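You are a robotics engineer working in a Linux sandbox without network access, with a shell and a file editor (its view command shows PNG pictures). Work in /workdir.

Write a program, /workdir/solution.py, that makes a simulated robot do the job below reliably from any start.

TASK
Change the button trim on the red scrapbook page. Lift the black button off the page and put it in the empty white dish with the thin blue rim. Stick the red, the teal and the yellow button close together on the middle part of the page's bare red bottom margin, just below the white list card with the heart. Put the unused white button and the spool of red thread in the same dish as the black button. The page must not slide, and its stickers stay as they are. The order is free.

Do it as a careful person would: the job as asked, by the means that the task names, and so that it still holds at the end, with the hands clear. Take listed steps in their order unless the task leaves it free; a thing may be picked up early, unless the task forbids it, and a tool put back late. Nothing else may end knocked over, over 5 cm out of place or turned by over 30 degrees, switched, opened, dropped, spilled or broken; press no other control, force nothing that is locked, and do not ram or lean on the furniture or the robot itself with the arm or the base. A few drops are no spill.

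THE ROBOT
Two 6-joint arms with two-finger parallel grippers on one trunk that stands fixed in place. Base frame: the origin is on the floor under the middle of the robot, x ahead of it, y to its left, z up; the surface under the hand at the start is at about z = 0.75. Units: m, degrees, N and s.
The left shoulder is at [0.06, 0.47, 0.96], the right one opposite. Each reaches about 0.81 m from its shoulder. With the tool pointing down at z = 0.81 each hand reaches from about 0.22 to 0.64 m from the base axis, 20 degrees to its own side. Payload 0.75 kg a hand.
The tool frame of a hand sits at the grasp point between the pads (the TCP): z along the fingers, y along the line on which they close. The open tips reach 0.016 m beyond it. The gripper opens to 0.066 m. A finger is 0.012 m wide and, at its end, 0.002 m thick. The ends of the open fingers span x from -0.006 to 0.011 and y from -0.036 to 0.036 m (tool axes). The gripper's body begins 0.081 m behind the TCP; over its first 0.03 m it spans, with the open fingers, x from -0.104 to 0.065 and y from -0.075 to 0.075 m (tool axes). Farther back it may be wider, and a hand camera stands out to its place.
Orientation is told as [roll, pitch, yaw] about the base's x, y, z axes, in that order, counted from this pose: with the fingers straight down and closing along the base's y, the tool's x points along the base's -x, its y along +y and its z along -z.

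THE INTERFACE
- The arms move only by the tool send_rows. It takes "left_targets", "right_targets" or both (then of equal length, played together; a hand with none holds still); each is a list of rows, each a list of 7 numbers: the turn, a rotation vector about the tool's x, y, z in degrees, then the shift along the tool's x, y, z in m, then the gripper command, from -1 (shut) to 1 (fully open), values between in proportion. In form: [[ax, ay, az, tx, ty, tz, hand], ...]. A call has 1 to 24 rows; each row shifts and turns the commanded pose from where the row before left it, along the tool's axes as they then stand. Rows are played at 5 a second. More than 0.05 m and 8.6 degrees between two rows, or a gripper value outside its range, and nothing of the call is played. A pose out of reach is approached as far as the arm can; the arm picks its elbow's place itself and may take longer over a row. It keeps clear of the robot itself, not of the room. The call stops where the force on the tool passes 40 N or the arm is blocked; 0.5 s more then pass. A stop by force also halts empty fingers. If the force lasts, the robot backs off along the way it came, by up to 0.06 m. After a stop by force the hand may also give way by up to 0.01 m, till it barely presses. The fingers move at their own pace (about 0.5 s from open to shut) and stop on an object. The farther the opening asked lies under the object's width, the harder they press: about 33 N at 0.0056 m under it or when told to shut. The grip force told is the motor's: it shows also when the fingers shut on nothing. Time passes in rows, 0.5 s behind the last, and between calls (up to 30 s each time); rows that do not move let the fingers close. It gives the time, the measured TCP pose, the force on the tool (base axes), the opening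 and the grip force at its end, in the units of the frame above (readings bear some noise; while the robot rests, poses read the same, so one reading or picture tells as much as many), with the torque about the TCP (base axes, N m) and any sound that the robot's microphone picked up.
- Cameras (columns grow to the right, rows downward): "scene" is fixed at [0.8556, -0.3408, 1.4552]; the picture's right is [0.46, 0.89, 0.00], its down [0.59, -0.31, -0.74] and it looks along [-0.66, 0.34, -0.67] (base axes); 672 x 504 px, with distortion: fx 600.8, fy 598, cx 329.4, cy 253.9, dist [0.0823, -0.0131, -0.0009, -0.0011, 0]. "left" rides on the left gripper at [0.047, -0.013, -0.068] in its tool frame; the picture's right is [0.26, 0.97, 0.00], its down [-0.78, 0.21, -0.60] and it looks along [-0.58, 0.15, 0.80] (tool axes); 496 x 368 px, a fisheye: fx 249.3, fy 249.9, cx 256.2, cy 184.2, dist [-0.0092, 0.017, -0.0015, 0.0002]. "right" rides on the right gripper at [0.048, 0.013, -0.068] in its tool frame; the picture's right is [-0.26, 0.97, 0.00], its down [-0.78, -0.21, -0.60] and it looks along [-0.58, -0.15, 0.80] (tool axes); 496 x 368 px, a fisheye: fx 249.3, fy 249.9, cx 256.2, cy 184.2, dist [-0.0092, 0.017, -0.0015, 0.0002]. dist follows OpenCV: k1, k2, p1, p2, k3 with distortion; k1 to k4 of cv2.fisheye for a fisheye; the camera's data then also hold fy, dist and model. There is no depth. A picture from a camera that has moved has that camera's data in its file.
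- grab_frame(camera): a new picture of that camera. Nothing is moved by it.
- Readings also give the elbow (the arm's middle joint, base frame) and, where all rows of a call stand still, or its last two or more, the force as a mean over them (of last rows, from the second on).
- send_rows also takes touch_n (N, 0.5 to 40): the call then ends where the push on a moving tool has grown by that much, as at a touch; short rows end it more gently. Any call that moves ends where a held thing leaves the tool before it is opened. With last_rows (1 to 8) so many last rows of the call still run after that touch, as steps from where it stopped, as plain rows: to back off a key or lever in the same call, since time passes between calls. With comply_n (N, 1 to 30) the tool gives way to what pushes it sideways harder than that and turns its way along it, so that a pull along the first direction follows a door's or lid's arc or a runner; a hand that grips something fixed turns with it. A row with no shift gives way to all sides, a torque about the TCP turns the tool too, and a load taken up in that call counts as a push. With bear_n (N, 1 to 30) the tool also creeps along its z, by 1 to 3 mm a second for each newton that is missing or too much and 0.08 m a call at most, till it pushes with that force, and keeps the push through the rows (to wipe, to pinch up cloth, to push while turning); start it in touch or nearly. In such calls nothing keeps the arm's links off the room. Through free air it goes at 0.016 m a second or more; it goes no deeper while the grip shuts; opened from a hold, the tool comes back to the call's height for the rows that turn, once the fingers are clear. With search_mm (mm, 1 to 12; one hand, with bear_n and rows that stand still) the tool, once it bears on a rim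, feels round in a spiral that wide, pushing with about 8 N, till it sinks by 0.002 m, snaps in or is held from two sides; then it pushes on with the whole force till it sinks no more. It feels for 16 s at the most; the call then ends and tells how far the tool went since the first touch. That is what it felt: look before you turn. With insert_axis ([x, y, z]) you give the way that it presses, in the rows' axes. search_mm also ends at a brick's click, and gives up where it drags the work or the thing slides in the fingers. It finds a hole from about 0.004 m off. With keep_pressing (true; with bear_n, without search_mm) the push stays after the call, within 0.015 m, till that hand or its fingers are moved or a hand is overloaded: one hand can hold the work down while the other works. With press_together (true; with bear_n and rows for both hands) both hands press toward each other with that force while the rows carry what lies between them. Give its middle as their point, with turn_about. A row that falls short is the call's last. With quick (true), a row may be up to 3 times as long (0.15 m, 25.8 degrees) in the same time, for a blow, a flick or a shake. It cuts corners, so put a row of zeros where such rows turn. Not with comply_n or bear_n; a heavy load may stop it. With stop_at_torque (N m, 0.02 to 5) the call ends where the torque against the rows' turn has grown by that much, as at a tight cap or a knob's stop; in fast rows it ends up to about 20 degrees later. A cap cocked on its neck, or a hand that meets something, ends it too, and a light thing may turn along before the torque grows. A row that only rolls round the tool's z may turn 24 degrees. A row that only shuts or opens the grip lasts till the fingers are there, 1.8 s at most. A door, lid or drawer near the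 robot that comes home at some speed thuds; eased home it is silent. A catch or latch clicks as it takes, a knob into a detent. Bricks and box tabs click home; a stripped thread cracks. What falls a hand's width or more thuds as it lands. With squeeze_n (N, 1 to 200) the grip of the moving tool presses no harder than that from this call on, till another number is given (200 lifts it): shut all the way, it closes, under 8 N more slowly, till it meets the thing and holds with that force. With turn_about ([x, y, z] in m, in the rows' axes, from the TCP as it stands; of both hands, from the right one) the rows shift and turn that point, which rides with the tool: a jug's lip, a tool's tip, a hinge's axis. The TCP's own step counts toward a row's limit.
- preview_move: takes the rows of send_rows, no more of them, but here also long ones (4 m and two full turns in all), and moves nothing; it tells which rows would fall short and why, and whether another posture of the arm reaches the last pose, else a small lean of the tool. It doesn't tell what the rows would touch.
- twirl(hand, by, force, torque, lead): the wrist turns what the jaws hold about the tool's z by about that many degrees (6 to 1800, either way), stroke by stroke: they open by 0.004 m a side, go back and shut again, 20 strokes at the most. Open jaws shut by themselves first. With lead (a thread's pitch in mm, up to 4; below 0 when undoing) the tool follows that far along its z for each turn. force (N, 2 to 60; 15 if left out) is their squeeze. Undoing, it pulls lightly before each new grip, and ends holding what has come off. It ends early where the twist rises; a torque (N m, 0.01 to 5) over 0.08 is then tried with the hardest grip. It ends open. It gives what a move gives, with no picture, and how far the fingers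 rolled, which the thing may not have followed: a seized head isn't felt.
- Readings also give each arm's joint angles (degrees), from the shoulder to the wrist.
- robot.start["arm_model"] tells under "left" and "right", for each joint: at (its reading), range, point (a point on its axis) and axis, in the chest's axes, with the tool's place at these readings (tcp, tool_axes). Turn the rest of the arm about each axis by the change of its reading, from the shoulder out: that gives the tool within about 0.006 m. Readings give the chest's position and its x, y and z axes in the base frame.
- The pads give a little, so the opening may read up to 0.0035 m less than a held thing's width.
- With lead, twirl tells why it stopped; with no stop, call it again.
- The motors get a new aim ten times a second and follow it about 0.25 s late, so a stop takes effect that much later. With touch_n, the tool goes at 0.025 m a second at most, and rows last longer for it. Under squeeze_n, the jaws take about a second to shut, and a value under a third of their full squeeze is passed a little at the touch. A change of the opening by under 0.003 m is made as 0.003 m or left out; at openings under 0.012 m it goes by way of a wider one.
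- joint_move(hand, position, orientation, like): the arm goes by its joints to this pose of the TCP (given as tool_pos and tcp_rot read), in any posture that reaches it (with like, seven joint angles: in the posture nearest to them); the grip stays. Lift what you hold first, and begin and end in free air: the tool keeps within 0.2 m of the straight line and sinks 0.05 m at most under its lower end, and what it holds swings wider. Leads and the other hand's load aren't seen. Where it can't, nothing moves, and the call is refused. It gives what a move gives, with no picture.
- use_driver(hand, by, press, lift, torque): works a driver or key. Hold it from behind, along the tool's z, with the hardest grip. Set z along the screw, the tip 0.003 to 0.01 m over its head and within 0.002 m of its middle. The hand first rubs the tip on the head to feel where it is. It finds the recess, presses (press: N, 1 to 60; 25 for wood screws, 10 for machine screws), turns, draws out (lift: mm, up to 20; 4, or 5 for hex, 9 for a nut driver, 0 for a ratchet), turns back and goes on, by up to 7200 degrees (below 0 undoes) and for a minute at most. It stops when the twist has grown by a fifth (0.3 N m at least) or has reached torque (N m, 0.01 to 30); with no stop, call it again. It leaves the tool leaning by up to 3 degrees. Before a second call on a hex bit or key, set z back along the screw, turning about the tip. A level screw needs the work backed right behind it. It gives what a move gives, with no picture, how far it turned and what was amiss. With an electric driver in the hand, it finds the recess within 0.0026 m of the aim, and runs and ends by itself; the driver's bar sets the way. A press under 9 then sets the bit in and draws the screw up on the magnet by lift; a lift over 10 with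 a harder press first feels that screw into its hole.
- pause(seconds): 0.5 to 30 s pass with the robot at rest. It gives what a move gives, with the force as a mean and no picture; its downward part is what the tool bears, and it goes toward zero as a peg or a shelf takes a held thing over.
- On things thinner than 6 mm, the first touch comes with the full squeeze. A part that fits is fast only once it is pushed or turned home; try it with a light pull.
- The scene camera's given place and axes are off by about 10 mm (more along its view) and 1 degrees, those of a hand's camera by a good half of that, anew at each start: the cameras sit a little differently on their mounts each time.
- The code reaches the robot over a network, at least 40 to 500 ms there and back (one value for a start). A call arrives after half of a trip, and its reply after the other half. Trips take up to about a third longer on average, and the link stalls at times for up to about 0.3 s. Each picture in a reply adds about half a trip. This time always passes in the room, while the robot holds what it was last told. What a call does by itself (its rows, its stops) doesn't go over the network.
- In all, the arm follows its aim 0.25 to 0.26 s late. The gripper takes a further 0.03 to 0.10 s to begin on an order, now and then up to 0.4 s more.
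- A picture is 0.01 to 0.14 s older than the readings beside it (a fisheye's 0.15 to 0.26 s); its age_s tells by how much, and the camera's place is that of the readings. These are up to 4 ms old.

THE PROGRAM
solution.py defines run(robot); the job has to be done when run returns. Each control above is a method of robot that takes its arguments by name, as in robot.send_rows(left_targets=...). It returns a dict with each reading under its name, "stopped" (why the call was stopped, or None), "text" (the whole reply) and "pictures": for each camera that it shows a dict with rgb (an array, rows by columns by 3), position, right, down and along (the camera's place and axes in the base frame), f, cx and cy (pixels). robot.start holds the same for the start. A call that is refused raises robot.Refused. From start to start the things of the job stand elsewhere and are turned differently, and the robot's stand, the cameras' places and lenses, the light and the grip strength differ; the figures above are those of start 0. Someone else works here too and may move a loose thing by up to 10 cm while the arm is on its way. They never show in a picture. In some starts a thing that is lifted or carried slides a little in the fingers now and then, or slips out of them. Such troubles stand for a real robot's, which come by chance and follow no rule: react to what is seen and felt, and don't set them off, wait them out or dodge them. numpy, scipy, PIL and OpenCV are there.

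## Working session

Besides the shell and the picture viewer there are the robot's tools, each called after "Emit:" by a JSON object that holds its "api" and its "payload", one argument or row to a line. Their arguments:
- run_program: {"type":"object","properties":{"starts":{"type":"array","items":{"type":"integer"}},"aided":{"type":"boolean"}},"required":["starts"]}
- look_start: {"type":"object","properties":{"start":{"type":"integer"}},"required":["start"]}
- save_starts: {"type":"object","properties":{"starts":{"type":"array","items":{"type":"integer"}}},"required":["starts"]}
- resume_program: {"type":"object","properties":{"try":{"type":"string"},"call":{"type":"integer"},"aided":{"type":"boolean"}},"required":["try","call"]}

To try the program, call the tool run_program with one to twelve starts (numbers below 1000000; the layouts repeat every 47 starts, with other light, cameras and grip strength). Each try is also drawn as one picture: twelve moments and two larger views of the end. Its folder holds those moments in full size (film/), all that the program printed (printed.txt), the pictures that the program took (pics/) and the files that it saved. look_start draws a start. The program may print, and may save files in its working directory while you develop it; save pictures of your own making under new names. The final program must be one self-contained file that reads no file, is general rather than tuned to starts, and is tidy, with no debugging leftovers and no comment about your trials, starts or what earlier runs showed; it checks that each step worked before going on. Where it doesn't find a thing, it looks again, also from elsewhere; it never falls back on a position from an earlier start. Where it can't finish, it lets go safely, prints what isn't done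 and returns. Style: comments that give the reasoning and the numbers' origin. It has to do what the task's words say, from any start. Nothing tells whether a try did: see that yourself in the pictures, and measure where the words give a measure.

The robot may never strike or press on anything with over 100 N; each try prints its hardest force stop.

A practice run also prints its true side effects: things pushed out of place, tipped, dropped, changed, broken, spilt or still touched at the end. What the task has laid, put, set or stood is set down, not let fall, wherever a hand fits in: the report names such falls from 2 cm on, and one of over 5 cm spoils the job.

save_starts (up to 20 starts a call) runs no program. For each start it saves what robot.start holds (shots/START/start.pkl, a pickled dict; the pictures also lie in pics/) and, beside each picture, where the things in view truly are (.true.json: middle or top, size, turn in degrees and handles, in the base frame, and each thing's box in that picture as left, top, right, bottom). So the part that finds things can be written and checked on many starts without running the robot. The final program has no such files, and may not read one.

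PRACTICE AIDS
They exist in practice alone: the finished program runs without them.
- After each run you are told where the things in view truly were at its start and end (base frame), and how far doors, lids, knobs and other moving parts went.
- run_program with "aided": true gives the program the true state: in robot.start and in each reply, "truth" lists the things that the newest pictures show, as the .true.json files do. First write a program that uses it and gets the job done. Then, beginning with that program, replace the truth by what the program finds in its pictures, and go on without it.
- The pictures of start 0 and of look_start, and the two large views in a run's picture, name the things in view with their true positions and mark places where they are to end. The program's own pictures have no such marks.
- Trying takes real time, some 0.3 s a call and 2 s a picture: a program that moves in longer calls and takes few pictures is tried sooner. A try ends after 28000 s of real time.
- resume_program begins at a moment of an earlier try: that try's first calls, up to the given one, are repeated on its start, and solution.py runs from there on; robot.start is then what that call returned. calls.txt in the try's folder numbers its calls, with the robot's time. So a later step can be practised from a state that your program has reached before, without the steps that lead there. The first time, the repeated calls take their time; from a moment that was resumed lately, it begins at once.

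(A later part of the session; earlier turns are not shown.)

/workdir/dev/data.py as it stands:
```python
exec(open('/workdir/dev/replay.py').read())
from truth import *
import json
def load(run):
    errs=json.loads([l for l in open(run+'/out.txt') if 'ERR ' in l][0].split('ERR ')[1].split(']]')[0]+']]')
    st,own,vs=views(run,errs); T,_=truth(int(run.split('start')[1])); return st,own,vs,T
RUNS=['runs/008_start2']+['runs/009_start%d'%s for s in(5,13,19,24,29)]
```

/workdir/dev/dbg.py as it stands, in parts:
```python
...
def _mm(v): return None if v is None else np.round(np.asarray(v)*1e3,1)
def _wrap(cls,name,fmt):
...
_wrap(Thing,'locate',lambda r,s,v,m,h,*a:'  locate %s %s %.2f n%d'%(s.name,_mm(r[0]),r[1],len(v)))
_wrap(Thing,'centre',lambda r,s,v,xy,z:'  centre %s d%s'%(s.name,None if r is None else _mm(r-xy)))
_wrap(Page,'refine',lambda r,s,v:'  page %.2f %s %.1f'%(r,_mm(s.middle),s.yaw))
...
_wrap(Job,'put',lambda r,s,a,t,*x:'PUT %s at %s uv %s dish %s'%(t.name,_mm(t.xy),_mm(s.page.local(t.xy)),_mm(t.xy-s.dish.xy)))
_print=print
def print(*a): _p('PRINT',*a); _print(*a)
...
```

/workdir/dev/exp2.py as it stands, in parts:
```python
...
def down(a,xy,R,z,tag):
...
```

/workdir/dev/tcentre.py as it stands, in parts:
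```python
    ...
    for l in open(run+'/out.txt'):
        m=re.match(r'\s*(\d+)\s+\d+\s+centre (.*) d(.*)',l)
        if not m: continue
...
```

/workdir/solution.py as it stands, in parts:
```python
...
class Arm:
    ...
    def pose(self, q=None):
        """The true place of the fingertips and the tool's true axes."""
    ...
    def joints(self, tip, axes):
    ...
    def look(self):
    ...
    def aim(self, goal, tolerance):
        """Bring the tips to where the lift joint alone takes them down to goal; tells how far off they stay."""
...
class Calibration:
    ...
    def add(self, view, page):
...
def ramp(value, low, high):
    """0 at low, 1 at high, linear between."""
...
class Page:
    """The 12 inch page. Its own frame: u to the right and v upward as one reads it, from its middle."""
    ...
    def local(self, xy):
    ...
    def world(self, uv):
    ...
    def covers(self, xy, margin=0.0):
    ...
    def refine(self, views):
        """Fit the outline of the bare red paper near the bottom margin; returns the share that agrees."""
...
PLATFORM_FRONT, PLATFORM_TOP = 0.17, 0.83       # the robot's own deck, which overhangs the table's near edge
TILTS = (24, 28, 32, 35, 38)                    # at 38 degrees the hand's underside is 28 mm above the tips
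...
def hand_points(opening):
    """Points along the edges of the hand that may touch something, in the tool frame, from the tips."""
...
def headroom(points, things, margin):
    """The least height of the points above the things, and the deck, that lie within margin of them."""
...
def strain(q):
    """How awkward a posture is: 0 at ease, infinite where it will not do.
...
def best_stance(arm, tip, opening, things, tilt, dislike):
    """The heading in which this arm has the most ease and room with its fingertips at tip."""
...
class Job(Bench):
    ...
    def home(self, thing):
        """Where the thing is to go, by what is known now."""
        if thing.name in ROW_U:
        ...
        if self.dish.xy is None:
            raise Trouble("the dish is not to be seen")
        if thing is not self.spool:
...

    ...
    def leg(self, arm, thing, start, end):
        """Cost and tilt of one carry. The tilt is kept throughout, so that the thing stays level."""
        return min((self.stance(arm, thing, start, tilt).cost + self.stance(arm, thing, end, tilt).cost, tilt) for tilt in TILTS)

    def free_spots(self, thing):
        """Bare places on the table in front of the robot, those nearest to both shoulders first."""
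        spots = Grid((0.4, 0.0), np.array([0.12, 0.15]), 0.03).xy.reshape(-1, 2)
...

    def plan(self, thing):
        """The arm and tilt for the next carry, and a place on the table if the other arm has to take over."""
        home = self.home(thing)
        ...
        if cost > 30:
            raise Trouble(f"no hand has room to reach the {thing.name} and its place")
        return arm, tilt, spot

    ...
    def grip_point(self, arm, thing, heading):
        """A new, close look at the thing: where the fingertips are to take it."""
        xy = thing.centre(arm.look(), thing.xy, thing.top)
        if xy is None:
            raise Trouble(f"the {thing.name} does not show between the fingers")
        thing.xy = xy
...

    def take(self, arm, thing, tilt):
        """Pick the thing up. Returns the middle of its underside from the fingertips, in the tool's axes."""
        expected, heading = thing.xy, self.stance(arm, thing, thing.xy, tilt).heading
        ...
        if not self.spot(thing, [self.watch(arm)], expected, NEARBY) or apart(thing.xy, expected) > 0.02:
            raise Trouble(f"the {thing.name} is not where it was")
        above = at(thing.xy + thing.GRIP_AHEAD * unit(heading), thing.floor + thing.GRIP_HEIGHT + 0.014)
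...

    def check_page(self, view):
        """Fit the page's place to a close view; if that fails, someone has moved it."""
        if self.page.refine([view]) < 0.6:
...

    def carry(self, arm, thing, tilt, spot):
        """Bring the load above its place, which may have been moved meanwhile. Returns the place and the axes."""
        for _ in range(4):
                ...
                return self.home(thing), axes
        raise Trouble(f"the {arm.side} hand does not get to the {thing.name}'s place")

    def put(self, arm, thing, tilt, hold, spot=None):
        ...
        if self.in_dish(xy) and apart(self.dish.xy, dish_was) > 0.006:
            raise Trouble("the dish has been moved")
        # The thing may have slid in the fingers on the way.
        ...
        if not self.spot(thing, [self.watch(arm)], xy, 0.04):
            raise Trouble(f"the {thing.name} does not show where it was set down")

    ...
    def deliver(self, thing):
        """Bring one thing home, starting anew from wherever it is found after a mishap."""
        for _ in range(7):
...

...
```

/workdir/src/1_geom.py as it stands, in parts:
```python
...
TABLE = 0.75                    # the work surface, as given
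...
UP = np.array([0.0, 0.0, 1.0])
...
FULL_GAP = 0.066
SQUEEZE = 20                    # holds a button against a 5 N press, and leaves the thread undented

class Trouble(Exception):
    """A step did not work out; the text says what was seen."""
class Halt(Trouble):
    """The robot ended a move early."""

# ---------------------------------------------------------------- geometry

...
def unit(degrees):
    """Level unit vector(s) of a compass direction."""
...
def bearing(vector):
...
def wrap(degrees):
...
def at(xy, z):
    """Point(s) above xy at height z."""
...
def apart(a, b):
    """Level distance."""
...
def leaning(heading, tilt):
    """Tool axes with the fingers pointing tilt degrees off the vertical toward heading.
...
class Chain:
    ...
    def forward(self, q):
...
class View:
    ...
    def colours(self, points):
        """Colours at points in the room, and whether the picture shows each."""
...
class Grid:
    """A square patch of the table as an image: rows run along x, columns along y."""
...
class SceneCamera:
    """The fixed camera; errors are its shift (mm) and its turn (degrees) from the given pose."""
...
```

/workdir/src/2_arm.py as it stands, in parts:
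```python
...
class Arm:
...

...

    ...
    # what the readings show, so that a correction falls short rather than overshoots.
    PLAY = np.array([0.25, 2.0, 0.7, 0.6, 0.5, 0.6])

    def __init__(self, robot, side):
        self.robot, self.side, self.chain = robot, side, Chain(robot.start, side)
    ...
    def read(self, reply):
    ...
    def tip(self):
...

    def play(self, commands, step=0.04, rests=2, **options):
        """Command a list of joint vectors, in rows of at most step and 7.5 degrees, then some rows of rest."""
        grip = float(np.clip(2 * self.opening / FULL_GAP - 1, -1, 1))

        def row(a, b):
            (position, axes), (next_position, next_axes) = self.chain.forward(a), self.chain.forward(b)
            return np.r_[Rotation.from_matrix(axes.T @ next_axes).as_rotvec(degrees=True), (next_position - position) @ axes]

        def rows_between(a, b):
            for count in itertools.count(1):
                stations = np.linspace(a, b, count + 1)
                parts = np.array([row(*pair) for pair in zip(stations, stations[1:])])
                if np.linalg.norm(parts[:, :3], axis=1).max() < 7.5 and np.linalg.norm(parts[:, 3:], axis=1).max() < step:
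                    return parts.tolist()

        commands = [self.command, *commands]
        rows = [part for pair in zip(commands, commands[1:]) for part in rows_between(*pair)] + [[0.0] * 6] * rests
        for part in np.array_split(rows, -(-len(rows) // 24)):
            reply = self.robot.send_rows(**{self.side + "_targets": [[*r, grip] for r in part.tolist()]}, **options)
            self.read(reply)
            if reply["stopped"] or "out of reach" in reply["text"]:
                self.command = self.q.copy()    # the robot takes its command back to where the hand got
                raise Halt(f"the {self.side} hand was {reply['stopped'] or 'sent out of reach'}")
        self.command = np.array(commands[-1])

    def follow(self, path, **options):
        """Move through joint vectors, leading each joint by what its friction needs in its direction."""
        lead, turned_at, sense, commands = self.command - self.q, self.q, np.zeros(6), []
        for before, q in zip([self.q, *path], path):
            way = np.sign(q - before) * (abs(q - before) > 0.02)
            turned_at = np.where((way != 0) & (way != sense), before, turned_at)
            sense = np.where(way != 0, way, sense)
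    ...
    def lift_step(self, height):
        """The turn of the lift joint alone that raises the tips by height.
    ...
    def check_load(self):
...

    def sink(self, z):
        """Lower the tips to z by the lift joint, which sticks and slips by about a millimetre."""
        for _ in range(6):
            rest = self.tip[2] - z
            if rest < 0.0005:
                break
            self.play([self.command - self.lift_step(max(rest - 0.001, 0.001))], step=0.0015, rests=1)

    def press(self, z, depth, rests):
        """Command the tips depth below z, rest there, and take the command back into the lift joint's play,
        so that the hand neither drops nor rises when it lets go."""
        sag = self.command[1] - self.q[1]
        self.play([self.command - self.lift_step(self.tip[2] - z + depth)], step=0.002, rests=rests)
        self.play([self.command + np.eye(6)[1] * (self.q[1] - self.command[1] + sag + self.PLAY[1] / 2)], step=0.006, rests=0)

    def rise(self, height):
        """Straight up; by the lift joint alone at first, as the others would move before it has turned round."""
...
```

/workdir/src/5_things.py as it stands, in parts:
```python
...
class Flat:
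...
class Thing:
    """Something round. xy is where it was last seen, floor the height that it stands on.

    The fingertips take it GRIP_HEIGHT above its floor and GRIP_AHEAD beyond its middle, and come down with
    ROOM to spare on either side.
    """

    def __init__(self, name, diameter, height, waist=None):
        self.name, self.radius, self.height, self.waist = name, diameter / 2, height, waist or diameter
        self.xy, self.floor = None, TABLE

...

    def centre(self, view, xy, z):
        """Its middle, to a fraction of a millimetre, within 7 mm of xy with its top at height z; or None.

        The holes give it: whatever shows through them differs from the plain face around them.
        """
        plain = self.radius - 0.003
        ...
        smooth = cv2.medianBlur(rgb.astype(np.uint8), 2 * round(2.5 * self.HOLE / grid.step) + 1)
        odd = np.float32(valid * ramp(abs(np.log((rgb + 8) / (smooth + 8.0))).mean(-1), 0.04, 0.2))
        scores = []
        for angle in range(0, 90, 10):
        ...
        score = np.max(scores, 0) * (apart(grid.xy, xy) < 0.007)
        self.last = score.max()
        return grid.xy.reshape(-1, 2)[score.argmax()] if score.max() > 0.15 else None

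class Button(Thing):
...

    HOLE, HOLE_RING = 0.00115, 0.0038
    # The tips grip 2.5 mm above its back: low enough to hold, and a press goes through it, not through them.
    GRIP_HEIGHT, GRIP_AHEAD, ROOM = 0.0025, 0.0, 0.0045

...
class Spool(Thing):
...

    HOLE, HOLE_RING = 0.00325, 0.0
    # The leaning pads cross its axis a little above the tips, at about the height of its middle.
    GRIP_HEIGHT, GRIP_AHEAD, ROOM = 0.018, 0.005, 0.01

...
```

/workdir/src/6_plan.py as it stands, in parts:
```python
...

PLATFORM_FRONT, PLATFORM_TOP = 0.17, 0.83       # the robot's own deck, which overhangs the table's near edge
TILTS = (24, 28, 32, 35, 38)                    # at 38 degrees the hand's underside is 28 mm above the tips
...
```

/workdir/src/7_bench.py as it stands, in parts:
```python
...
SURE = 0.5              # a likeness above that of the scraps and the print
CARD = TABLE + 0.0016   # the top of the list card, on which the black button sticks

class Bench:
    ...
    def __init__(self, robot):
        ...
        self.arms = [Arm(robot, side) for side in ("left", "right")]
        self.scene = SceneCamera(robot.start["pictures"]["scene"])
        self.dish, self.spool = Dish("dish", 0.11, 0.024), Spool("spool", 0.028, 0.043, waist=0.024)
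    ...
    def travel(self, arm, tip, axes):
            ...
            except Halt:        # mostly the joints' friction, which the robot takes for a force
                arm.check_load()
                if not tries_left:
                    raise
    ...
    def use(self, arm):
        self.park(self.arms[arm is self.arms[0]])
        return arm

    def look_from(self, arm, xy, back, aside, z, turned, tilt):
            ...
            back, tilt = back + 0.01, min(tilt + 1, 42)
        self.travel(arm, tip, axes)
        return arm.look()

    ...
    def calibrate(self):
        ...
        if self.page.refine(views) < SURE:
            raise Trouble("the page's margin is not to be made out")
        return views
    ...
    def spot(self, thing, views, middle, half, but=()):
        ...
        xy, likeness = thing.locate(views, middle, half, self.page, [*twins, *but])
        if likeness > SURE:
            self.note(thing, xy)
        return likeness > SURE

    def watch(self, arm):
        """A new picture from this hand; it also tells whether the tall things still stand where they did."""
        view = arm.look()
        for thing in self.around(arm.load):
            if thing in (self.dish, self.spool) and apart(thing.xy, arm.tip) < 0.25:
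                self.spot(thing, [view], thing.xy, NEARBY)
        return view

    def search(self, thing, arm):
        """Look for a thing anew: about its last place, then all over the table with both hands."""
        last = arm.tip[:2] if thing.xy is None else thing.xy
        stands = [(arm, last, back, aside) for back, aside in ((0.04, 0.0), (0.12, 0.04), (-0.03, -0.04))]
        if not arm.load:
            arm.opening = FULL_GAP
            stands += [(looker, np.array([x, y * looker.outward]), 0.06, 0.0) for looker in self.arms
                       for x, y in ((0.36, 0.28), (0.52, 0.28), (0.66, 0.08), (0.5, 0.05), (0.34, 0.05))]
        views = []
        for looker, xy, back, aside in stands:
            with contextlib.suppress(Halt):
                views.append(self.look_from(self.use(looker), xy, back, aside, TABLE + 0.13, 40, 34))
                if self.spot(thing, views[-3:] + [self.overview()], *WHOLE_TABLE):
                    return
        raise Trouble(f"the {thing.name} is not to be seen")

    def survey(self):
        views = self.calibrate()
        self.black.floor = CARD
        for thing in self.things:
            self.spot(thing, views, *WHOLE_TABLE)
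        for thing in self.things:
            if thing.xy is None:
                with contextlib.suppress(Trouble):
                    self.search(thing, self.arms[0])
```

```bash
cd /workdir && python dev/trace.py runs/012_start1 86 94; python dev/trace.py runs/012_start1 122 129; grep -n "relax\|press" runs/011_start1/out.txt runs/011_start13/out.txt; cat dev/rk.py | head -70
```

```text
86 l n 7 t162.4 tip [519.2  60.8 766.6] cmd-tip [-3.8  2.7 -9.9] lag [-0.04 -0.59  0.71 -0.15 -0.46  0.55] F [3.8, -1.5, 4.4] gap 27.1  
87 grab_frame {'camera': 'left'}
88 l n 2 t164.0 tip [520.5  59.9 763.2] cmd-tip [-3.1  2.5 -7.3] lag [-0.03 -0.33  0.7  -0.05 -0.44  0.53] F [2.8, 0.3, 3.8] gap 27.1  
89 l n13 t167.6 tip [517.4  61.5 751.7] cmd-tip [ -6.8   5.6 -19.1] lag [-0.03 -1.43  0.69  0.25 -0.33  0.27] F [-11.6, 9.1, 13.1] gap 27.1  
90 l n12 t170.6 tip [517.7  61.1 751. ] cmd-tip [ -9.3   7.5 -25.5] lag [ 0.01 -2.05  0.61  0.41 -0.03  0.21] F [-1.7, 3.4, 16.3] gap 27.1  
91 l n 6 t172.7 tip [517.6  61.2 751.4] cmd-tip [-0.6  1.6  2.7] lag [ 0.02  0.64  0.7   0.2  -0.19  0.34] F [7.0, -4.4, -1.2] gap 27.1  
92 l n 2 t174.7 tip [517.1  60.8 751.1] cmd-tip [-0.2  2.   2.9] lag [ 0.06  0.7   0.75  0.23 -0.26  0.51] F [8.9, -5.9, -1.1] gap 34.0  
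93 l n 8 t177.2 tip [515.3  62.2 777. ] cmd-tip [ 3.3 -0.6 19. ] lag [ 0.06  2.21  0.71  0.24 -0.16  0.17] F [15.6, -10.2, -10.5] gap 34.0  
94 grab_frame {'camera': 'left'}
122 l n 6 t231.5 tip [509.2  -3.3 764.5] cmd-tip [-3.8  2.1 -9.8] lag [-0.13 -0.42  1.03 -0.29 -0.94  0.3 ] F [4.7, -2.6, 5.1] gap 21.9  
123 grab_frame {'camera': 'left'}
124 l n 2 t233.1 tip [510.6  -6.4 764. ] cmd-tip [ -3.4   2.7 -10.1] lag [-0.11 -0.49  0.87  0.02 -0.72  0.16] F [4.5, -2.9, 4.9] gap 21.9  
125 l n 2 t234.4 tip [511.2  -5.  762.1] cmd-tip [-1.3  4.4 -8.9] lag [ 0.12 -0.34  0.98  0.   -0.86  0.12] F [-2.1, 2.8, 5.5] gap 21.9  
126 l n15 t238.4 tip [508.7  -2.7 752. ] cmd-tip [ -1.8   4.9 -11.5] lag [ 0.11 -0.85  0.25  0.59 -0.03 -0.61] F [-11.2, 8.4, 5.7] gap 21.9  
127 l n 3 t239.9 tip [507.8  -1.4 752.1] cmd-tip [ 3.2 -0.2  5.4] lag [ 0.1   0.6   0.42 -0.05 -0.81  0.13] F [-10.7, 10.2, -0.5] gap 21.9  
128 l n 2 t241.4 tip [509.2  -2.1 752.8] cmd-tip [1.8 0.6 4.7] lag [ 0.04  0.55  0.21  0.56 -0.1  -0.3 ] F [10.7, -10.3, -1.8] gap 29.0  
129 l n 7 t243.7 tip [506.2   1.1 772.7] cmd-tip [ 3.6 -1.4 21.1] lag [ 0.07  2.22  0.59  0.29 -0.02 -0.36] F [18.4, -18.3, -9.5] gap 29.0  
runs/011_start1/out.txt:26:  54   136   relax tip [311.9  79.3 767.6]
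runs/011_start1/out.txt:49:  78   173   relax tip [306.8  48.3 767.8]
runs/011_start1/out.txt:70: 107   223   relax tip [517.6  60.7 751.9]
runs/011_start1/out.txt:89: 130   265   relax tip [516.5  86.8 753.7]
runs/011_start1/out.txt:110: 153   304   relax tip [517.3  29.6 752. ]
runs/011_start13/out.txt:26:  55   158   relax tip [282.8  72.6 767.3]
runs/011_start13/out.txt:49:  78   202   relax tip [280.1  44.  767.4]
runs/011_start13/out.txt:69: 103   256   relax tip [515.4  52.6 752.2]
runs/011_start13/out.txt:98: 144   338   relax tip [512.7  73.1 758. ]
runs/011_start13/out.txt:115: 165   383   relax tip [521.2  75.4 755.6]
runs/011_start13/out.txt:131: 186   426   relax tip [514.6  15.1 756.2]
import numpy as np, pickle, time
from scipy.spatial.transform import Rotation as Rot
R0=np.diag([-1.,1.,-1.])
def rpy2R(r): return Rot.from_euler('xyz',r,degrees=True).as_matrix()@R0
def R2rpy(R): return Rot.from_matrix(R@R0).as_euler('xyz',degrees=True)
class Bot:
    def __init__(s,robot):
        s.r=robot; s.last=robot.start; s.log=[]
        s.cmd={h:s.pose(h) for h in ('left','right')}; s.g={'left':1.,'right':1.}
    def pose(s,h): return np.array(s.last[h+'_tool_pos']),rpy2R(s.last[h+'_tcp_rot'])
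    def note(s,tag,rep,h=None):
        s.last={**s.last,**rep}
        s.log.append((tag,{k:v for k,v in rep.items()},{k:(v[0].copy(),v[1].copy()) for k,v in s.cmd.items()}))
        if h:
            p,R=s.pose(h); c=s.cmd[h]
            print(tag,'t',rep['time'],'cmd',np.round(c[0],4),np.round(R2rpy(c[1]),1),'d',np.round((p-c[0])*1000,1),np.round(R2rpy(R)-R2rpy(c[1]),1),'F',rep[h+'_ft_force'],'gap',rep[h+'_finger_gap'],rep[h+'_grip_force'],rep['stopped'],list(rep.get('pictures',{})))
    def rows(s,h,p,R,g,step=0.03,n=None):
        p0,Ra=s.cmd[h]; p=np.array(p,float)
        rv=Rot.from_matrix(Ra.T@R).as_rotvec()
        n=n or int(max(1,np.ceil(np.linalg.norm(p-p0)/step),np.ceil(np.degrees(np.linalg.norm(rv))/7)))
        out=[]
        for i in range(n):
            Ri=Ra@Rot.from_rotvec(rv*i/n).as_matrix()
            out.append([*map(float,np.degrees(rv/n)),*map(float,Ri.T@(p-p0)/n),float(g)])
        s.cmd[h]=(p,R); s.g[h]=g
        return out
    def go(s,h,p,rpy=None,g=None,step=0.03,n=None,hold=0,tag='go',**kw):
        R=s.cmd[h][1] if rpy is None else (rpy if np.ndim(rpy)==2 else rpy2R(rpy))
        g=s.g[h] if g is None else g
        rows=s.rows(h,p,R,g,step,n)+[[0,0,0,0,0,0,float(g)]]*hold
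        rep=s.r.send_rows(**{h+'_targets':rows},**kw); s.note(tag,rep,h); return rep
    def look(s,c):
        rep=s.r.grab_frame(camera=c); s.note('look '+c,rep); return rep
    def save(s): pickle.dump((s.r.start,s.log),open('log.pkl','wb'))
def turn(axis,deg): return Rot.from_rotvec(np.radians(deg)*np.asarray(axis,float)).as_matrix()
def lean(heading,tilt,flip=True):
    h,t=np.radians([heading,tilt])
    z=np.array([np.sin(t)*np.cos(h),np.sin(t)*np.sin(h),-np.cos(t)])
    y=np.array([np.sin(h),-np.cos(h),0.])*(1 if flip else -1)
    return np.column_stack([np.cross(y,z),y,z])
J=[0,1,3,4,5,6]
class Kin:
    def __init__(s,start,h):
        m=start['arm_model'][h]; c=np.array(start['chest position'])
        s.q0=np.array(m['at'])[J]; s.pt=np.array(m['point'])[J]+c; s.ax=np.array(m['axis'])[J]
        s.ax/=np.linalg.norm(s.ax,axis=1)[:,None]
        s.rng=np.array(m['range'])[J]; s.p0=np.array(m['tcp'])+c; s.R0=Rot.from_matrix(np.array(m['tool_axes']).T).as_matrix()
        s.sh=s.pt[1]; s.a=np.linalg.norm(s.pt[2]-s.sh); s.b=np.linalg.norm(s.pt[4]-s.pt[2]); s.L=np.linalg.norm(s.p0-s.pt[4])
        s.e1=np.degrees(np.arcsin((s.pt[2]-s.sh)[2]/s.a)) if (s.pt[2]-s.sh)[:2]@(s.pt[4]-s.sh)[:2]>0 else 180-np.degrees(np.arcsin((s.pt[2]-s.sh)[2]/s.a))
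        s.e2=np.degrees(np.arcsin((s.pt[4]-s.pt[2])[2]/s.b))
    def fk(s,q,full=False):
        R=np.eye(3); t=np.zeros(3); P=[];A=[]
        for i in range(6):
            P.append(R@s.pt[i]+t); A.append(R@s.ax[i])
            Ri=turn(s.ax[i],q[i]-s.q0[i]); t=R@(s.pt[i]-Ri@s.pt[i])+t; R=R@Ri
        return (R@s.p0+t,R@s.R0,np.array(P),np.array(A)) if full else (R@s.p0+t,R@s.R0)
    def ik(s,p,R):
        w=p-s.L*R[:,2]-s.sh; D=np.linalg.norm(w)
        if D>=s.a+s.b: return None
        el=np.degrees(np.arcsin(w[2]/D))
        e1=el+np.degrees(np.arccos((s.a**2+D*D-s.b**2)/(2*s.a*D))); e2=el-np.degrees(np.arccos((s.b**2+D*D-s.a**2)/(2*s.b*D)))
        q=np.array([np.degrees(np.arctan2(w[1],w[0]))*np.sign(s.ax[0][2]),s.q0[1]+s.e1-e1,s.q0[2]+(e1-e2)-(s.e1-s.e2),0,0,0])
        _,Rz,_,A=s.fk(q,True)
        F=np.column_stack([A[3],A[4],np.cross(A[3],A[4])])
        a=Rot.from_matrix(F.T@R@Rz.T@F).as_euler('XYX',degrees=True)
        q[3:]=a[0],a[1],a[2]*np.sign(A[3]@A[5])
        return q
def seven(q): return [float(v) for v in np.insert(q,2,0)]
```

```bash
cd /workdir && cp -r src src_bak1 && python - <<'E'
import re
def sub(f,a,b,n=1):
    s=open(f).read(); assert s.count(a)>=1,(f,a); open(f,'w').write(s.replace(a,b) if n==0 else s.replace(a,b,n))
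f='src/2_arm.py'
s=open(f).read()
i=s.index('    def play('); j=s.index('    def follow(')
s=s[:i]+'''    def play(self, commands, step=0.04, rests=2, **options):
        """Command a list of joint vectors, in rows of at most step and 7.5 degrees, then some rows of rest."""
        grip = float(np.clip(2 * self.opening / FULL_GAP - 1, -1, 1))

        def row(a, b):
            (position, axes), (next_position, next_axes) = self.chain.forward(a), self.chain.forward(b)
            return np.r_[Rotation.from_matrix(axes.T @ next_axes).as_rotvec(degrees=True), (next_position - position) @ axes]

        def stations_after(a, b):
            for count in itertools.count(1):
                stations = np.linspace(a, b, count + 1)
                sizes = np.linalg.norm(np.reshape([row(*pair) for pair in zip(stations, stations[1:])], (-1, 2, 3)), axis=2)
                if (sizes < (7.5, step)).all():
                    return stations[1:]

        commands = [self.command, *commands]
        stations = [q for pair in zip(commands, commands[1:]) for q in stations_after(*pair)] + commands[-1:] * rests
        for part in np.array_split(stations, -(-len(stations) // 24)):
            rows = [[*row(*pair).tolist(), grip] for pair in zip([self.command, *part], part)]
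            try:
                reply = self.robot.send_rows(**{self.side + "_targets": rows}, **options)
            except self.robot.Refused as refusal:
                raise Halt(f"a move of the {self.side} hand was refused: {refusal}") from refusal
            self.read(reply)
            halted = reply["stopped"] or "out of reach" in reply["text"]
            self.command = self.q.copy() if halted else part[-1]        # a halt takes the command back to the hand
            self.check_load()
            if halted:
                raise Halt(f"the {self.side} hand was {reply['stopped'] or 'sent out of reach'}")

'''+s[j:]
i=s.index('    def sink('); j=s.index('    def rise(')
s=s[:i]+'''    def sink(self, z):
        """Lower the tips to z by the lift joint, which sticks and slips by about a millimetre."""
        for _ in range(6):
            rest = self.tip[2] - z
            if rest < 0.0005:
                break
            self.play([self.command - self.lift_step(max(rest - 0.001, 0.001))], step=0.0015, rests=1)
        # Left at the edge of its play, the joint would creep on.
        self.play([self.command + np.eye(6)[1] * self.PLAY[1] / 3], rests=0)

    def press(self, z):
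        """Bear on what lies at height z for a second. Tells how far above z the tips were held up."""
        self.play([self.command - self.lift_step(self.tip[2] - z + self.PRESS)], step=0.002, rests=3)
        return self.tip[2] - z

'''+s[j:]
s=s.replace('''    PLAY = np.array([0.25, 2.0, 0.7, 0.6, 0.5, 0.6])
''','''    PLAY = np.array([0.25, 2.0, 0.7, 0.6, 0.5, 0.6])
    PRESS = 0.014       # the soft joints bear with about 0.5 N for each millimetre of command: 7 N
''')
open(f,'w').write(s)

f='src/5_things.py'
sub(f,'0.04, 0.2))\n        scores','self.HOLE_CONTRAST / 5, self.HOLE_CONTRAST))\n        scores')
sub(f,'        self.last = score.max()\n','        self.last = score.max()  #DEV\n')
sub(f,'HOLE, HOLE_RING = 0.00115, 0.0038','HOLE, HOLE_RING, HOLE_CONTRAST = 0.00115, 0.0038, 0.2')
sub(f,'HOLE, HOLE_RING = 0.00325, 0.0','HOLE, HOLE_RING, HOLE_CONTRAST = 0.00325, 0.0, 1.0      # the hole is far darker than any shade on the top')
sub('src/6_plan.py','0.17, 0.83       #','0.178, 0.83      #')
f='src/7_bench.py'
sub(f,'''                arm.check_load()
                if not tries_left''','''                if not tries_left''')
sub(f,'on which the black button sticks','on which the black button lies')
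E
python dev/tcentre.py runs/011_start1 runs/011_start13 | sed 's/.*tH/tH/'
```

```text
tH [-0.1  0.9] 0.78/0.10 s [ 2.  -4.6] 0.92/0.00 s [ 1.4 -3.6] 0.88/0.00 s [ 1.6 -3.4] 0.92/0.00 s [ 0.8 -3.6] 0.89/0.00 s [ 0.  -4.4] 0.92/0.00 s [ 1.4 -3.2] 0.90/0.00 s [ 1.2 -5.4] 0.92/0.00 s [ 2.2 -4.4] 0.90/0.00 s [ 1.4 -3.8] 0.93/0.00 s [ 0.2 -5.6] 0.87/0.00 s [ 2.2 -5. ] 0.94/0.00 s [ 0.  -4.4] 0.87/0.00 s [ 0.6 -4.8] 0.93/0.00 s [ 1.4 -4. ] 0.88/0.00
tH [0.1 0.9] 0.81/0.09 s [ 4.  -2.6] 0.89/0.02 s [ 4.6 -2.6] 0.87/0.01 s [ 4.4 -3. ] 0.92/0.00 s [ 4.6 -1. ] 0.91/0.04 s [ 3.6 -4.6] 0.89/0.01 s [ 4.6 -2. ] 0.90/0.03 s [ 3.4 -4.8] 0.92/0.01 s [ 4.8 -2.2] 0.88/0.03 s [ 3.  -3.8] 0.91/0.02 s [ 5.2 -1.4] 0.90/0.03 s [ 5.  -4.8] 0.79/0.01 s [ 4.8 -2.4] 0.88/0.05 s [ 4.2 -3. ] 0.89/0.01 s [ 5.  -1.6] 0.89/0.05
```

```bash
cd /workdir && cat > src/8_job.py <<'E'
# ---------------------------------------------------------------- the job

# The row in the page's frame: its middle is under the list card and midway across the bare margin
# (v -0.153 to -0.105); the buttons have 4 mm between them.
ROW_MIDDLE, ROW_GAP = np.array([-0.014, -0.129]), 0.004
RELAY_COST = 4.0        # handing a thing over by way of the table, in the units of strain()
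HOPELESS = 30           # the cost of a stance that touches something


class Job(Bench):

    def __init__(self, robot):
        super().__init__(robot)
        self.row = {self.yellow: 0, self.red: -1, self.teal: 1}     # on which side of the row's middle
        # In the dish the buttons lie side by side at the foot of the far wall, which leaves the bottom to the spool.
        self.dish_spots = {self.black: (0.02, 0.0155), self.white: (0.017, -0.0145)}
        # The middle of the row comes first; the spool, which could be knocked over in the dish, last.
        self.order = [self.black, self.white, *self.row, self.spool]
        self.pressed, self.mishaps = set(), []

    # ---- planning

    def home(self, thing):
        """Where the thing is to go, by what is known now."""
        if thing in self.row:
            u, v = ROW_MIDDLE
            if thing is not self.yellow and self.is_home(self.yellow):
                u = self.page.local(self.yellow.xy)[0]
            return self.page.world((u + self.row[thing] * (self.yellow.radius + ROW_GAP + thing.radius), v))
        if self.dish.xy is None:
            raise Trouble("the dish is not to be seen")
        if thing in self.dish_spots:
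            return self.dish.xy + self.dish_spots[thing]
        spots = self.dish.xy + np.vstack([radius * unit(np.arange(0, 360, 15)) for radius in (0.005, 0.01, 0.014)])
        room = np.min([apart(spots, other.xy) - other.radius for other in self.around(thing, self.dish)], 0, initial=1)
        return spots[np.argmax(np.minimum(room, thing.radius + 0.006) - 0.01 * apart(spots, self.dish.xy))]

    def is_home(self, thing):
        if not thing.seen:
            return False
        if thing not in self.row:
            return self.in_dish(thing.xy)
        # 8 mm off, the widest button still lies wholly on the margin.
        return (abs(self.page.local(thing.xy) - self.page.local(self.home(thing))) < 0.008).all()

    def is_done(self, thing):
        return self.is_home(thing) and (thing in self.pressed or thing not in self.row)

    def stance(self, arm, thing, xy, tilt):
        def dislike(heading):
            # The twine leaves the fingers room beside the black button only within 25 degrees of this heading.
            on_card = thing is self.black and self.page.covers(xy)
            cost = on_card * (max(abs(wrap(heading - self.page.yaw - 110)) - 25, 0) / 5) ** 2
            return cost + sum(2 * ramp(abs(wrap(heading - failed)), 30, 0)
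                              for who, where, failed in self.mishaps if who is arm and apart(where, xy) < 0.025)

        tip = at(xy, self.release_height(thing, xy) + thing.GRIP_HEIGHT)
        return best_stance(arm, tip, 2 * (thing.radius + thing.ROOM), self.around(thing), tilt, dislike)

    def release_height(self, thing, xy):
        """The lowest that its underside can go at xy: in the dish its edge and the fingertips clear the wall."""
        if not self.in_dish(xy):
            return self.floor_at(xy)
        return self.dish.surface(apart(xy, self.dish.xy) + thing.radius + (0.0 if thing is self.spool else 0.004))

    def leg(self, arm, thing, start, end):
        """Cost and tilt of one carry. The tilt is kept throughout, so that the thing stays level."""
        return min((self.stance(arm, thing, start, tilt).cost + self.stance(arm, thing, end, tilt).cost, tilt) for tilt in TILTS)

    def free_spots(self, thing):
        """Bare places on the table in front of the robot, those nearest to both shoulders first."""
        spots = Grid((0.4, 0.0), np.array([0.12, 0.15]), 0.03).xy.reshape(-1, 2)
        room = np.min([apart(spots, other.xy) - other.radius for other in self.around()], 0)
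        spots = spots[(room > 0.05) & ~self.page.covers(spots, 0.035)]
        reach = np.max([apart(spots, arm.chain.shoulder) for arm in self.arms], 0) + 0.02 / (spots[:, 0] - PLATFORM_FRONT)
        return spots[np.argsort(reach + ramp(self.clutter(spots, thing.radius + 0.015), 0.25, 0.8))]

    def plan(self, thing):
        """The arm and tilt for the next carry, and a place on the table if the other arm has to take over."""
        home = self.home(thing)
        options = [(*self.leg(arm, thing, thing.xy, home), arm, None) for arm in self.arms]
        if min(option[0] for option in options) > RELAY_COST:
            for spot, (first, second) in itertools.product(self.free_spots(thing)[:4], (self.arms, self.arms[::-1])):
                cost, tilt = self.leg(first, thing, thing.xy, spot)
                options.append((cost + self.leg(second, thing, spot, home)[0] + RELAY_COST, tilt, first, spot))
        cost, tilt, arm, spot = min(options, key=lambda option: option[0])
        if cost > HOPELESS:
            raise Trouble(f"no hand has room to reach the {thing.name} and its place")
        return arm, tilt, spot

    # ---- handling

    def approach(self, arm, thing, tilt):
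        """Bring the open hand over the thing and see that it is still there. Returns the heading."""
        expected, heading = thing.xy, self.stance(arm, thing, thing.xy, tilt).heading
        self.use(arm).opening = 2 * (thing.radius + thing.ROOM)
        self.travel(arm, at(expected, thing.top + 0.03), leaning(heading, tilt))
        if not self.confirm(thing, self.watch(arm), NEARBY) or apart(thing.xy, expected) > 0.02:
            raise Trouble(f"the {thing.name} is not where it was")
        return heading

    def grip_point(self, arm, thing, heading):
        """A new, close look at the thing: where the fingertips are to take it."""
        xy = thing.centre(arm.look(), thing.xy, thing.top)
        if xy is None:
            raise Trouble(f"the {thing.name} does not show between the fingers")
        thing.xy = xy
        return at(xy + thing.GRIP_AHEAD * unit(heading), thing.floor + thing.GRIP_HEIGHT + 0.0007 * self.page.covers(xy))

    def take(self, arm, thing, tilt):
        """Pick the thing up. Returns the middle of its underside from the fingertips, in the tool's axes."""
        heading = self.approach(arm, thing, tilt)
        axes = leaning(heading, tilt)
        for leeway in (0.0, 0.0, 0.0003, 0.0006, 0.001):
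            above = at(thing.xy + thing.GRIP_AHEAD * unit(heading), thing.floor + thing.GRIP_HEIGHT + 0.014)
            arm.follow([arm.joints(above, axes)], step=0.006)
            goal = self.grip_point(arm, thing, heading)
            arm.aim(goal, 0.0008)
            arm.sink(goal[2])
            miss = arm.tip - self.grip_point(arm, thing, heading)
            # Fingers that shut while they touch the page would drag it; too high, they miss a button's edge.
            lowest = -0.0013 if self.page.covers(thing.xy) else -0.004
            if apart(miss, (0, 0)) < 0.0025 + leeway and lowest - leeway < miss[2] < thing.GRIP_HEIGHT / 3 + leeway:
                break
            arm.rise(0.025)
        else:
            raise Trouble(f"the fingers do not come down squarely beside the {thing.name}")
        arm.grip(0.0)
        arm.load, thing.seen = thing, False
        self.pressed.discard(thing)
        arm.check_load()
        tip, axes = arm.pose()
        hold = (at(thing.xy + axes[:2, 1] * ((tip[:2] - thing.xy) @ axes[:2, 1]), thing.floor) - tip) @ axes
        arm.rise(0.03)
        return hold

    def check_page(self, view):
        """Fit the page's place to a close view; if that fails, someone has moved it."""
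        if self.page.refine([view]) < 0.6:
            views = [view, self.overview()]
            self.page = Page(views)
            if self.page.refine(views) < SURE:
                raise Trouble("the page's margin is not to be made out")

    def carry(self, arm, thing, tilt, spot):
        """Bring the load above its place, which may have been moved meanwhile. Returns the place and the axes."""
        for _ in range(4):
            xy = self.home(thing) if spot is None else spot
            stance = self.stance(arm, thing, xy, tilt)
            if stance.cost > HOPELESS:
                break
            axes = leaning(stance.heading, tilt)
            self.travel(arm, at(xy, self.floor_at(xy) + thing.GRIP_HEIGHT + 0.032), axes)
            view = self.watch(arm)
            if spot is not None:
                return spot, axes
            if thing in self.row:
                self.check_page(view)
            elif not self.spot(self.dish, [view], self.dish.xy, NEARBY):
                self.search(self.dish, arm)
                continue
            if apart(self.home(thing), xy) < 0.015:
                return self.home(thing), axes
        raise Trouble(f"the {arm.side} hand does not get to the {thing.name}'s place")

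    def put(self, arm, thing, tilt, hold, spot):
        """Set the load down at its home, or at spot if one is given."""
        xy, axes = self.carry(arm, thing, tilt, spot)
        floor = self.release_height(thing, xy)
        arm.follow([arm.joints(at(xy, floor + 0.013) - axes @ hold, axes)], step=0.006)
        into_dish, dish_was, view = self.in_dish(xy), self.dish.xy, self.watch(arm)
        if into_dish and apart(self.dish.xy, dish_was) > 0.006:
            raise Trouble("the dish has been moved")
        # The thing may have slid in the fingers on the way.
        tip, axes = arm.pose()
        underside = tip + axes @ hold
        seen = thing.centre(view, underside[:2], underside[2] + thing.height)
        goal = at(xy, floor + thing.RELEASE) - (at(underside if seen is None else seen, underside[2]) - tip)
        arm.aim(goal, 0.0008 if thing in self.row else 0.0015)
        arm.sink(goal[2])
        arm.load = None
        arm.grip(2 * (thing.radius + 0.7 * thing.ROOM))
        self.note(thing, xy)
        arm.rise(thing.height + 0.025)
        if not self.confirm(thing, self.watch(arm), 0.04):
            raise Trouble(f"the {thing.name} does not show where it was set down")

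    def move(self, thing):
        """One carry; if the thing's place cannot be got at in two tries, it goes back to where it was."""
        arm, tilt, spot = self.plan(thing)
        hold = self.take(arm, thing, tilt)
        for place in (spot, spot, thing.xy):
            try:
                return self.put(arm, thing, tilt, hold, place)
            except Trouble as trouble:
                if not arm.load:
                    raise
                self.learn(trouble)
                arm.rise(0.02)
        raise Trouble(f"the {thing.name} has no place to go")

    def stick(self, thing):
        """Press a button down with the shut fingertips on its middle, so that they cannot touch the page."""
        _, tilt, arm = min(((*self.leg(arm, thing, thing.xy, thing.xy), arm) for arm in self.arms), key=lambda option: option[0])
        axes = leaning(self.approach(arm, thing, tilt), tilt)
        top, arm.opening = at(thing.xy, thing.top), 0.0
        arm.follow([arm.joints(top + 0.01 * UP, axes)], step=0.006)
        arm.aim(top, 0.002)
        held_up = arm.press(top[2])
        arm.opening = 0.0
        arm.rise(0.03)
        arm.grip(2 * (thing.radius + thing.ROOM))
        if abs(held_up) > 0.0035 or not self.confirm(thing, arm.look(), 0.04):
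            raise Trouble(f"the press did not come down on the {thing.name}")
        self.pressed.add(thing)

    def learn(self, trouble):
        """Tell of a mishap, and shun the stance in which it came about."""
        print(trouble)
        tip, axes = self.active.pose()
        self.mishaps.append((self.active, tip, bearing(axes[:, 2])))

    def let_go(self, arm):
        """Get the fingers out from between the things; what they still hold is set down on the spot."""
        thing, arm.load = arm.load, None
        with contextlib.suppress(Halt):
            if arm.opening == 0 and arm.gap > 0.003:
                arm.sink(self.floor_at(arm.tip[:2]) + (thing.GRIP_HEIGHT if thing else 0.01))
                arm.grip(min(arm.gap + 0.008, FULL_GAP))
            if thing:
                self.note(thing, arm.tip[:2])
            if arm.tip[2] < TABLE + 0.07:
                arm.rise(0.05)

    def deliver(self, thing):
        """Bring one thing home, starting anew from wherever it is found after a mishap."""
        for _ in range(8):
            if self.is_done(thing):
                return
            try:
                if not thing.seen:
                    self.search(thing, self.active)
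                elif self.is_home(thing):
                    self.stick(thing)
                else:
                    self.move(thing)
            except Unseen as trouble:
                print(trouble)
                return self.let_go(self.active)
            except Trouble as trouble:
                self.learn(trouble)
                self.let_go(self.active)
                thing.seen = False

    def inspect(self):
        """A new look at everything, as something may have been moved since it was set down."""
        views = []
        for thing in self.things:
            if not any(self.confirm(thing, view, 0.02) for view in views):
                thing.seen = False
                with contextlib.suppress(Trouble):
                    views = self.search(thing, self.nearest(thing))

    def work(self):
        try:
            self.survey()
            for _ in range(3):
                for thing in self.order:
                    self.deliver(thing)
                self.inspect()
                if all(map(self.is_done, self.order)):
                    break
        except Trouble as trouble:
            print(trouble)
        for arm in self.arms:
            self.let_go(arm)
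            with contextlib.suppress(Halt):
                self.park(arm)
        undone = [thing.name for thing in self.order if not self.is_done(thing)]
        print("Not done: " + ", ".join(undone) + "." if undone else "The job is done.")


def run(robot):
    Job(robot).work()
E
python - <<'E'
def sub(f,a,b,n=1):
    s=open(f).read(); assert s.count(a)>=1,(f,a); open(f,'w').write(s.replace(a,b) if n==0 else s.replace(a,b,n))
sub('src/8_job.py','''        held_up = arm.press(top[2])
        arm.opening = 0.0
''','''        held_up = arm.press(top[2])
''')
sub('src/1_geom.py','''# ---------------------------------------------------------------- geometry''','''class Unseen(Trouble):
    """A thing was not found, though the whole table was searched."""


# ---------------------------------------------------------------- geometry''')
sub('src/1_geom.py','holds a button against a 5 N press, and leaves the thread undented','ample for these light things, and it leaves the thread undented')
f='src/5_things.py'
sub(f,'''    """Something round. xy is where it was last seen, floor the height that it stands on.

    The fingertips take it GRIP_HEIGHT above its floor and GRIP_AHEAD beyond its middle, and come down with
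    ROOM to spare on either side.
''','''    """Something round. xy is its last known place, floor the height that it stands on, and seen tells
    whether a picture has shown it there.

    The fingertips take it GRIP_HEIGHT above its floor and GRIP_AHEAD beyond its middle, come down with
    ROOM to spare on either side, and let it go RELEASE above its new floor.
''')
sub(f,'self.xy, self.floor = None, TABLE','self.xy, self.floor, self.seen = None, TABLE, False')
sub(f,'def centre(self, view, xy, z):','def centre(self, view, xy, z, least=0.15):')
sub(f,'''differs from the plain face around them.
''','''differs from the plain face around them. The match
        runs up to 1 and must reach least; print comes to a third at the most.
''')
sub(f,'score.max() > 0.15 else','score.max() > least else')
sub(f,'''    # The tips grip 2.5 mm above its back: low enough to hold, and a press goes through it, not through them.
    GRIP_HEIGHT, GRIP_AHEAD, ROOM = 0.0025, 0.0, 0.0045''','''    # It is let go just clear of the page: while it is both held and stuck, the arm's tremor would move the page.
    GRIP_HEIGHT, GRIP_AHEAD, ROOM, RELEASE = 0.0025, 0.0, 0.0045, 0.0025''')
sub(f,'GRIP_HEIGHT, GRIP_AHEAD, ROOM = 0.018, 0.005, 0.01','GRIP_HEIGHT, GRIP_AHEAD, ROOM, RELEASE = 0.018, 0.005, 0.01, -0.0005')
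f='src/7_bench.py'
sub(f,'''        self.scene = SceneCamera(''','''        self.active, self.first_views = self.arms[0], []
        self.scene = SceneCamera(''')
sub(f,'''        self.park(self.arms[arm is self.arms[0]])
        return arm
''','''        """Make this the arm that works, with the other out of its way."""
        self.park(self.arms[arm is self.arms[0]])
        self.active = arm
        return arm

    def nearest(self, thing):
        return self.active if thing.xy is None else min(self.arms, key=lambda arm: apart(thing.xy, arm.chain.shoulder))
''')
sub(f,'''        self.travel(arm, tip, axes)
        return arm.look()''','''        tip[2] += max(0.0, 0.02 - headroom(tip + hand_points(arm.opening) @ axes.T, self.around(arm.load), 0.02))
        self.travel(arm, tip, axes)
        return arm.look()''')
sub(f,'''        if likeness > SURE:
            self.note(thing, xy)
        return likeness > SURE
''','''        if likeness > SURE:
            self.note(thing, xy)
            thing.seen = True
        return likeness > SURE

    def confirm(self, thing, view, half):
        """Whether this close view shows the thing within half of its last place; notes just where."""
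        if thing.xy is None:
            return False
        found = self.spot(thing, [view], thing.xy, half)
        xy = None if thing is self.dish else thing.centre(view, thing.xy, thing.top, least=SURE)
        if xy is not None:
            thing.xy, thing.seen = xy, True
        return found or xy is not None

    def clutter(self, spots, half):
        """How uneven the table looks about each spot, as a range of log brightness, in the view where it is least."""
        points, ranges = at(spots[:, None] + Grid((0, 0), half, 0.003).xy.reshape(-1, 2), TABLE), []
        for view in self.first_views:
            rgb, shown = view.colours(points)
            ranges.append(np.where(shown.all(1), np.ptp(np.log(rgb + 8), axis=1).max(-1), np.inf))
        return np.min(ranges, 0)
''')
s=open(f).read(); i=s.index('    def search(')
s=s[:i]+'''    def search(self, thing, arm):
        """Look for a thing anew: about its last place, then all over the table. Returns the latest views."""
        stands = []
        if thing.xy is not None:
            stands = [(arm, thing.xy, *stand) for stand in ((0.0, 0.0, 0.07, 40), (0.05, 0.0, 0.13, 10), (-0.03, -0.04, 0.1, 70))]
        if not arm.load:
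            stands += [(looker, np.array([x, y * looker.outward]), 0.06, 0.0, 0.13, 40) for looker in self.arms
                       for x, y in ((0.36, 0.28), (0.52, 0.28), (0.66, 0.08), (0.5, 0.05), (0.34, 0.05))]
        views = []
        for looker, xy, back, aside, height, turned in stands:
            if not looker.load:
                looker.opening = FULL_GAP
            with contextlib.suppress(Halt):
                views = views[-2:] + [self.look_from(self.use(looker), xy, back, aside, TABLE + height, turned, 34)]
                if self.confirm(thing, views[-1], NEARBY) or self.spot(thing, views + [self.overview()], *WHOLE_TABLE):
                    return views
        raise Unseen(f"the {thing.name} is not to be seen")

    def survey(self):
        self.first_views = self.calibrate()
        self.black.floor = CARD
        for thing in self.things:
            self.spot(thing, self.first_views, *WHOLE_TABLE)
        # The tall things have to be known before a hand goes low.
        for thing in (self.dish, self.spool):
            if not thing.seen:
                with contextlib.suppress(Unseen):
                    self.search(thing, self.active)
'''
open(f,'w').write(s)
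f='dev/dbg.py'
sub(f,"lambda r,s,v,xy,z:'  centre %s d%s'%(s.name,None if r is None else _mm(r-xy))","lambda r,s,v,xy,z,**k:'  centre %s d%s %.2f'%(s.name,None if r is None else _mm(r-xy),s.last)")
sub(f,"_print=print","_wrap(Job,'stick',lambda r,s,t:'STUCK %s at %s uv %s'%(t.name,_mm(t.xy),_mm(s.page.local(t.xy))))\n_print=print")
sub('dev/tcentre.py',"centre (.*) d(.*)'","centre (.*) d([\\[N].*)'")
E
cat src/*.py dev/dbg.py dev/spy.py > solution.py && python -c "import ast;ast.parse(open('solution.py').read())" && python -m pyflakes solution.py 2>&1 | head
```

```text
python3.13: No module named pyflakes
```

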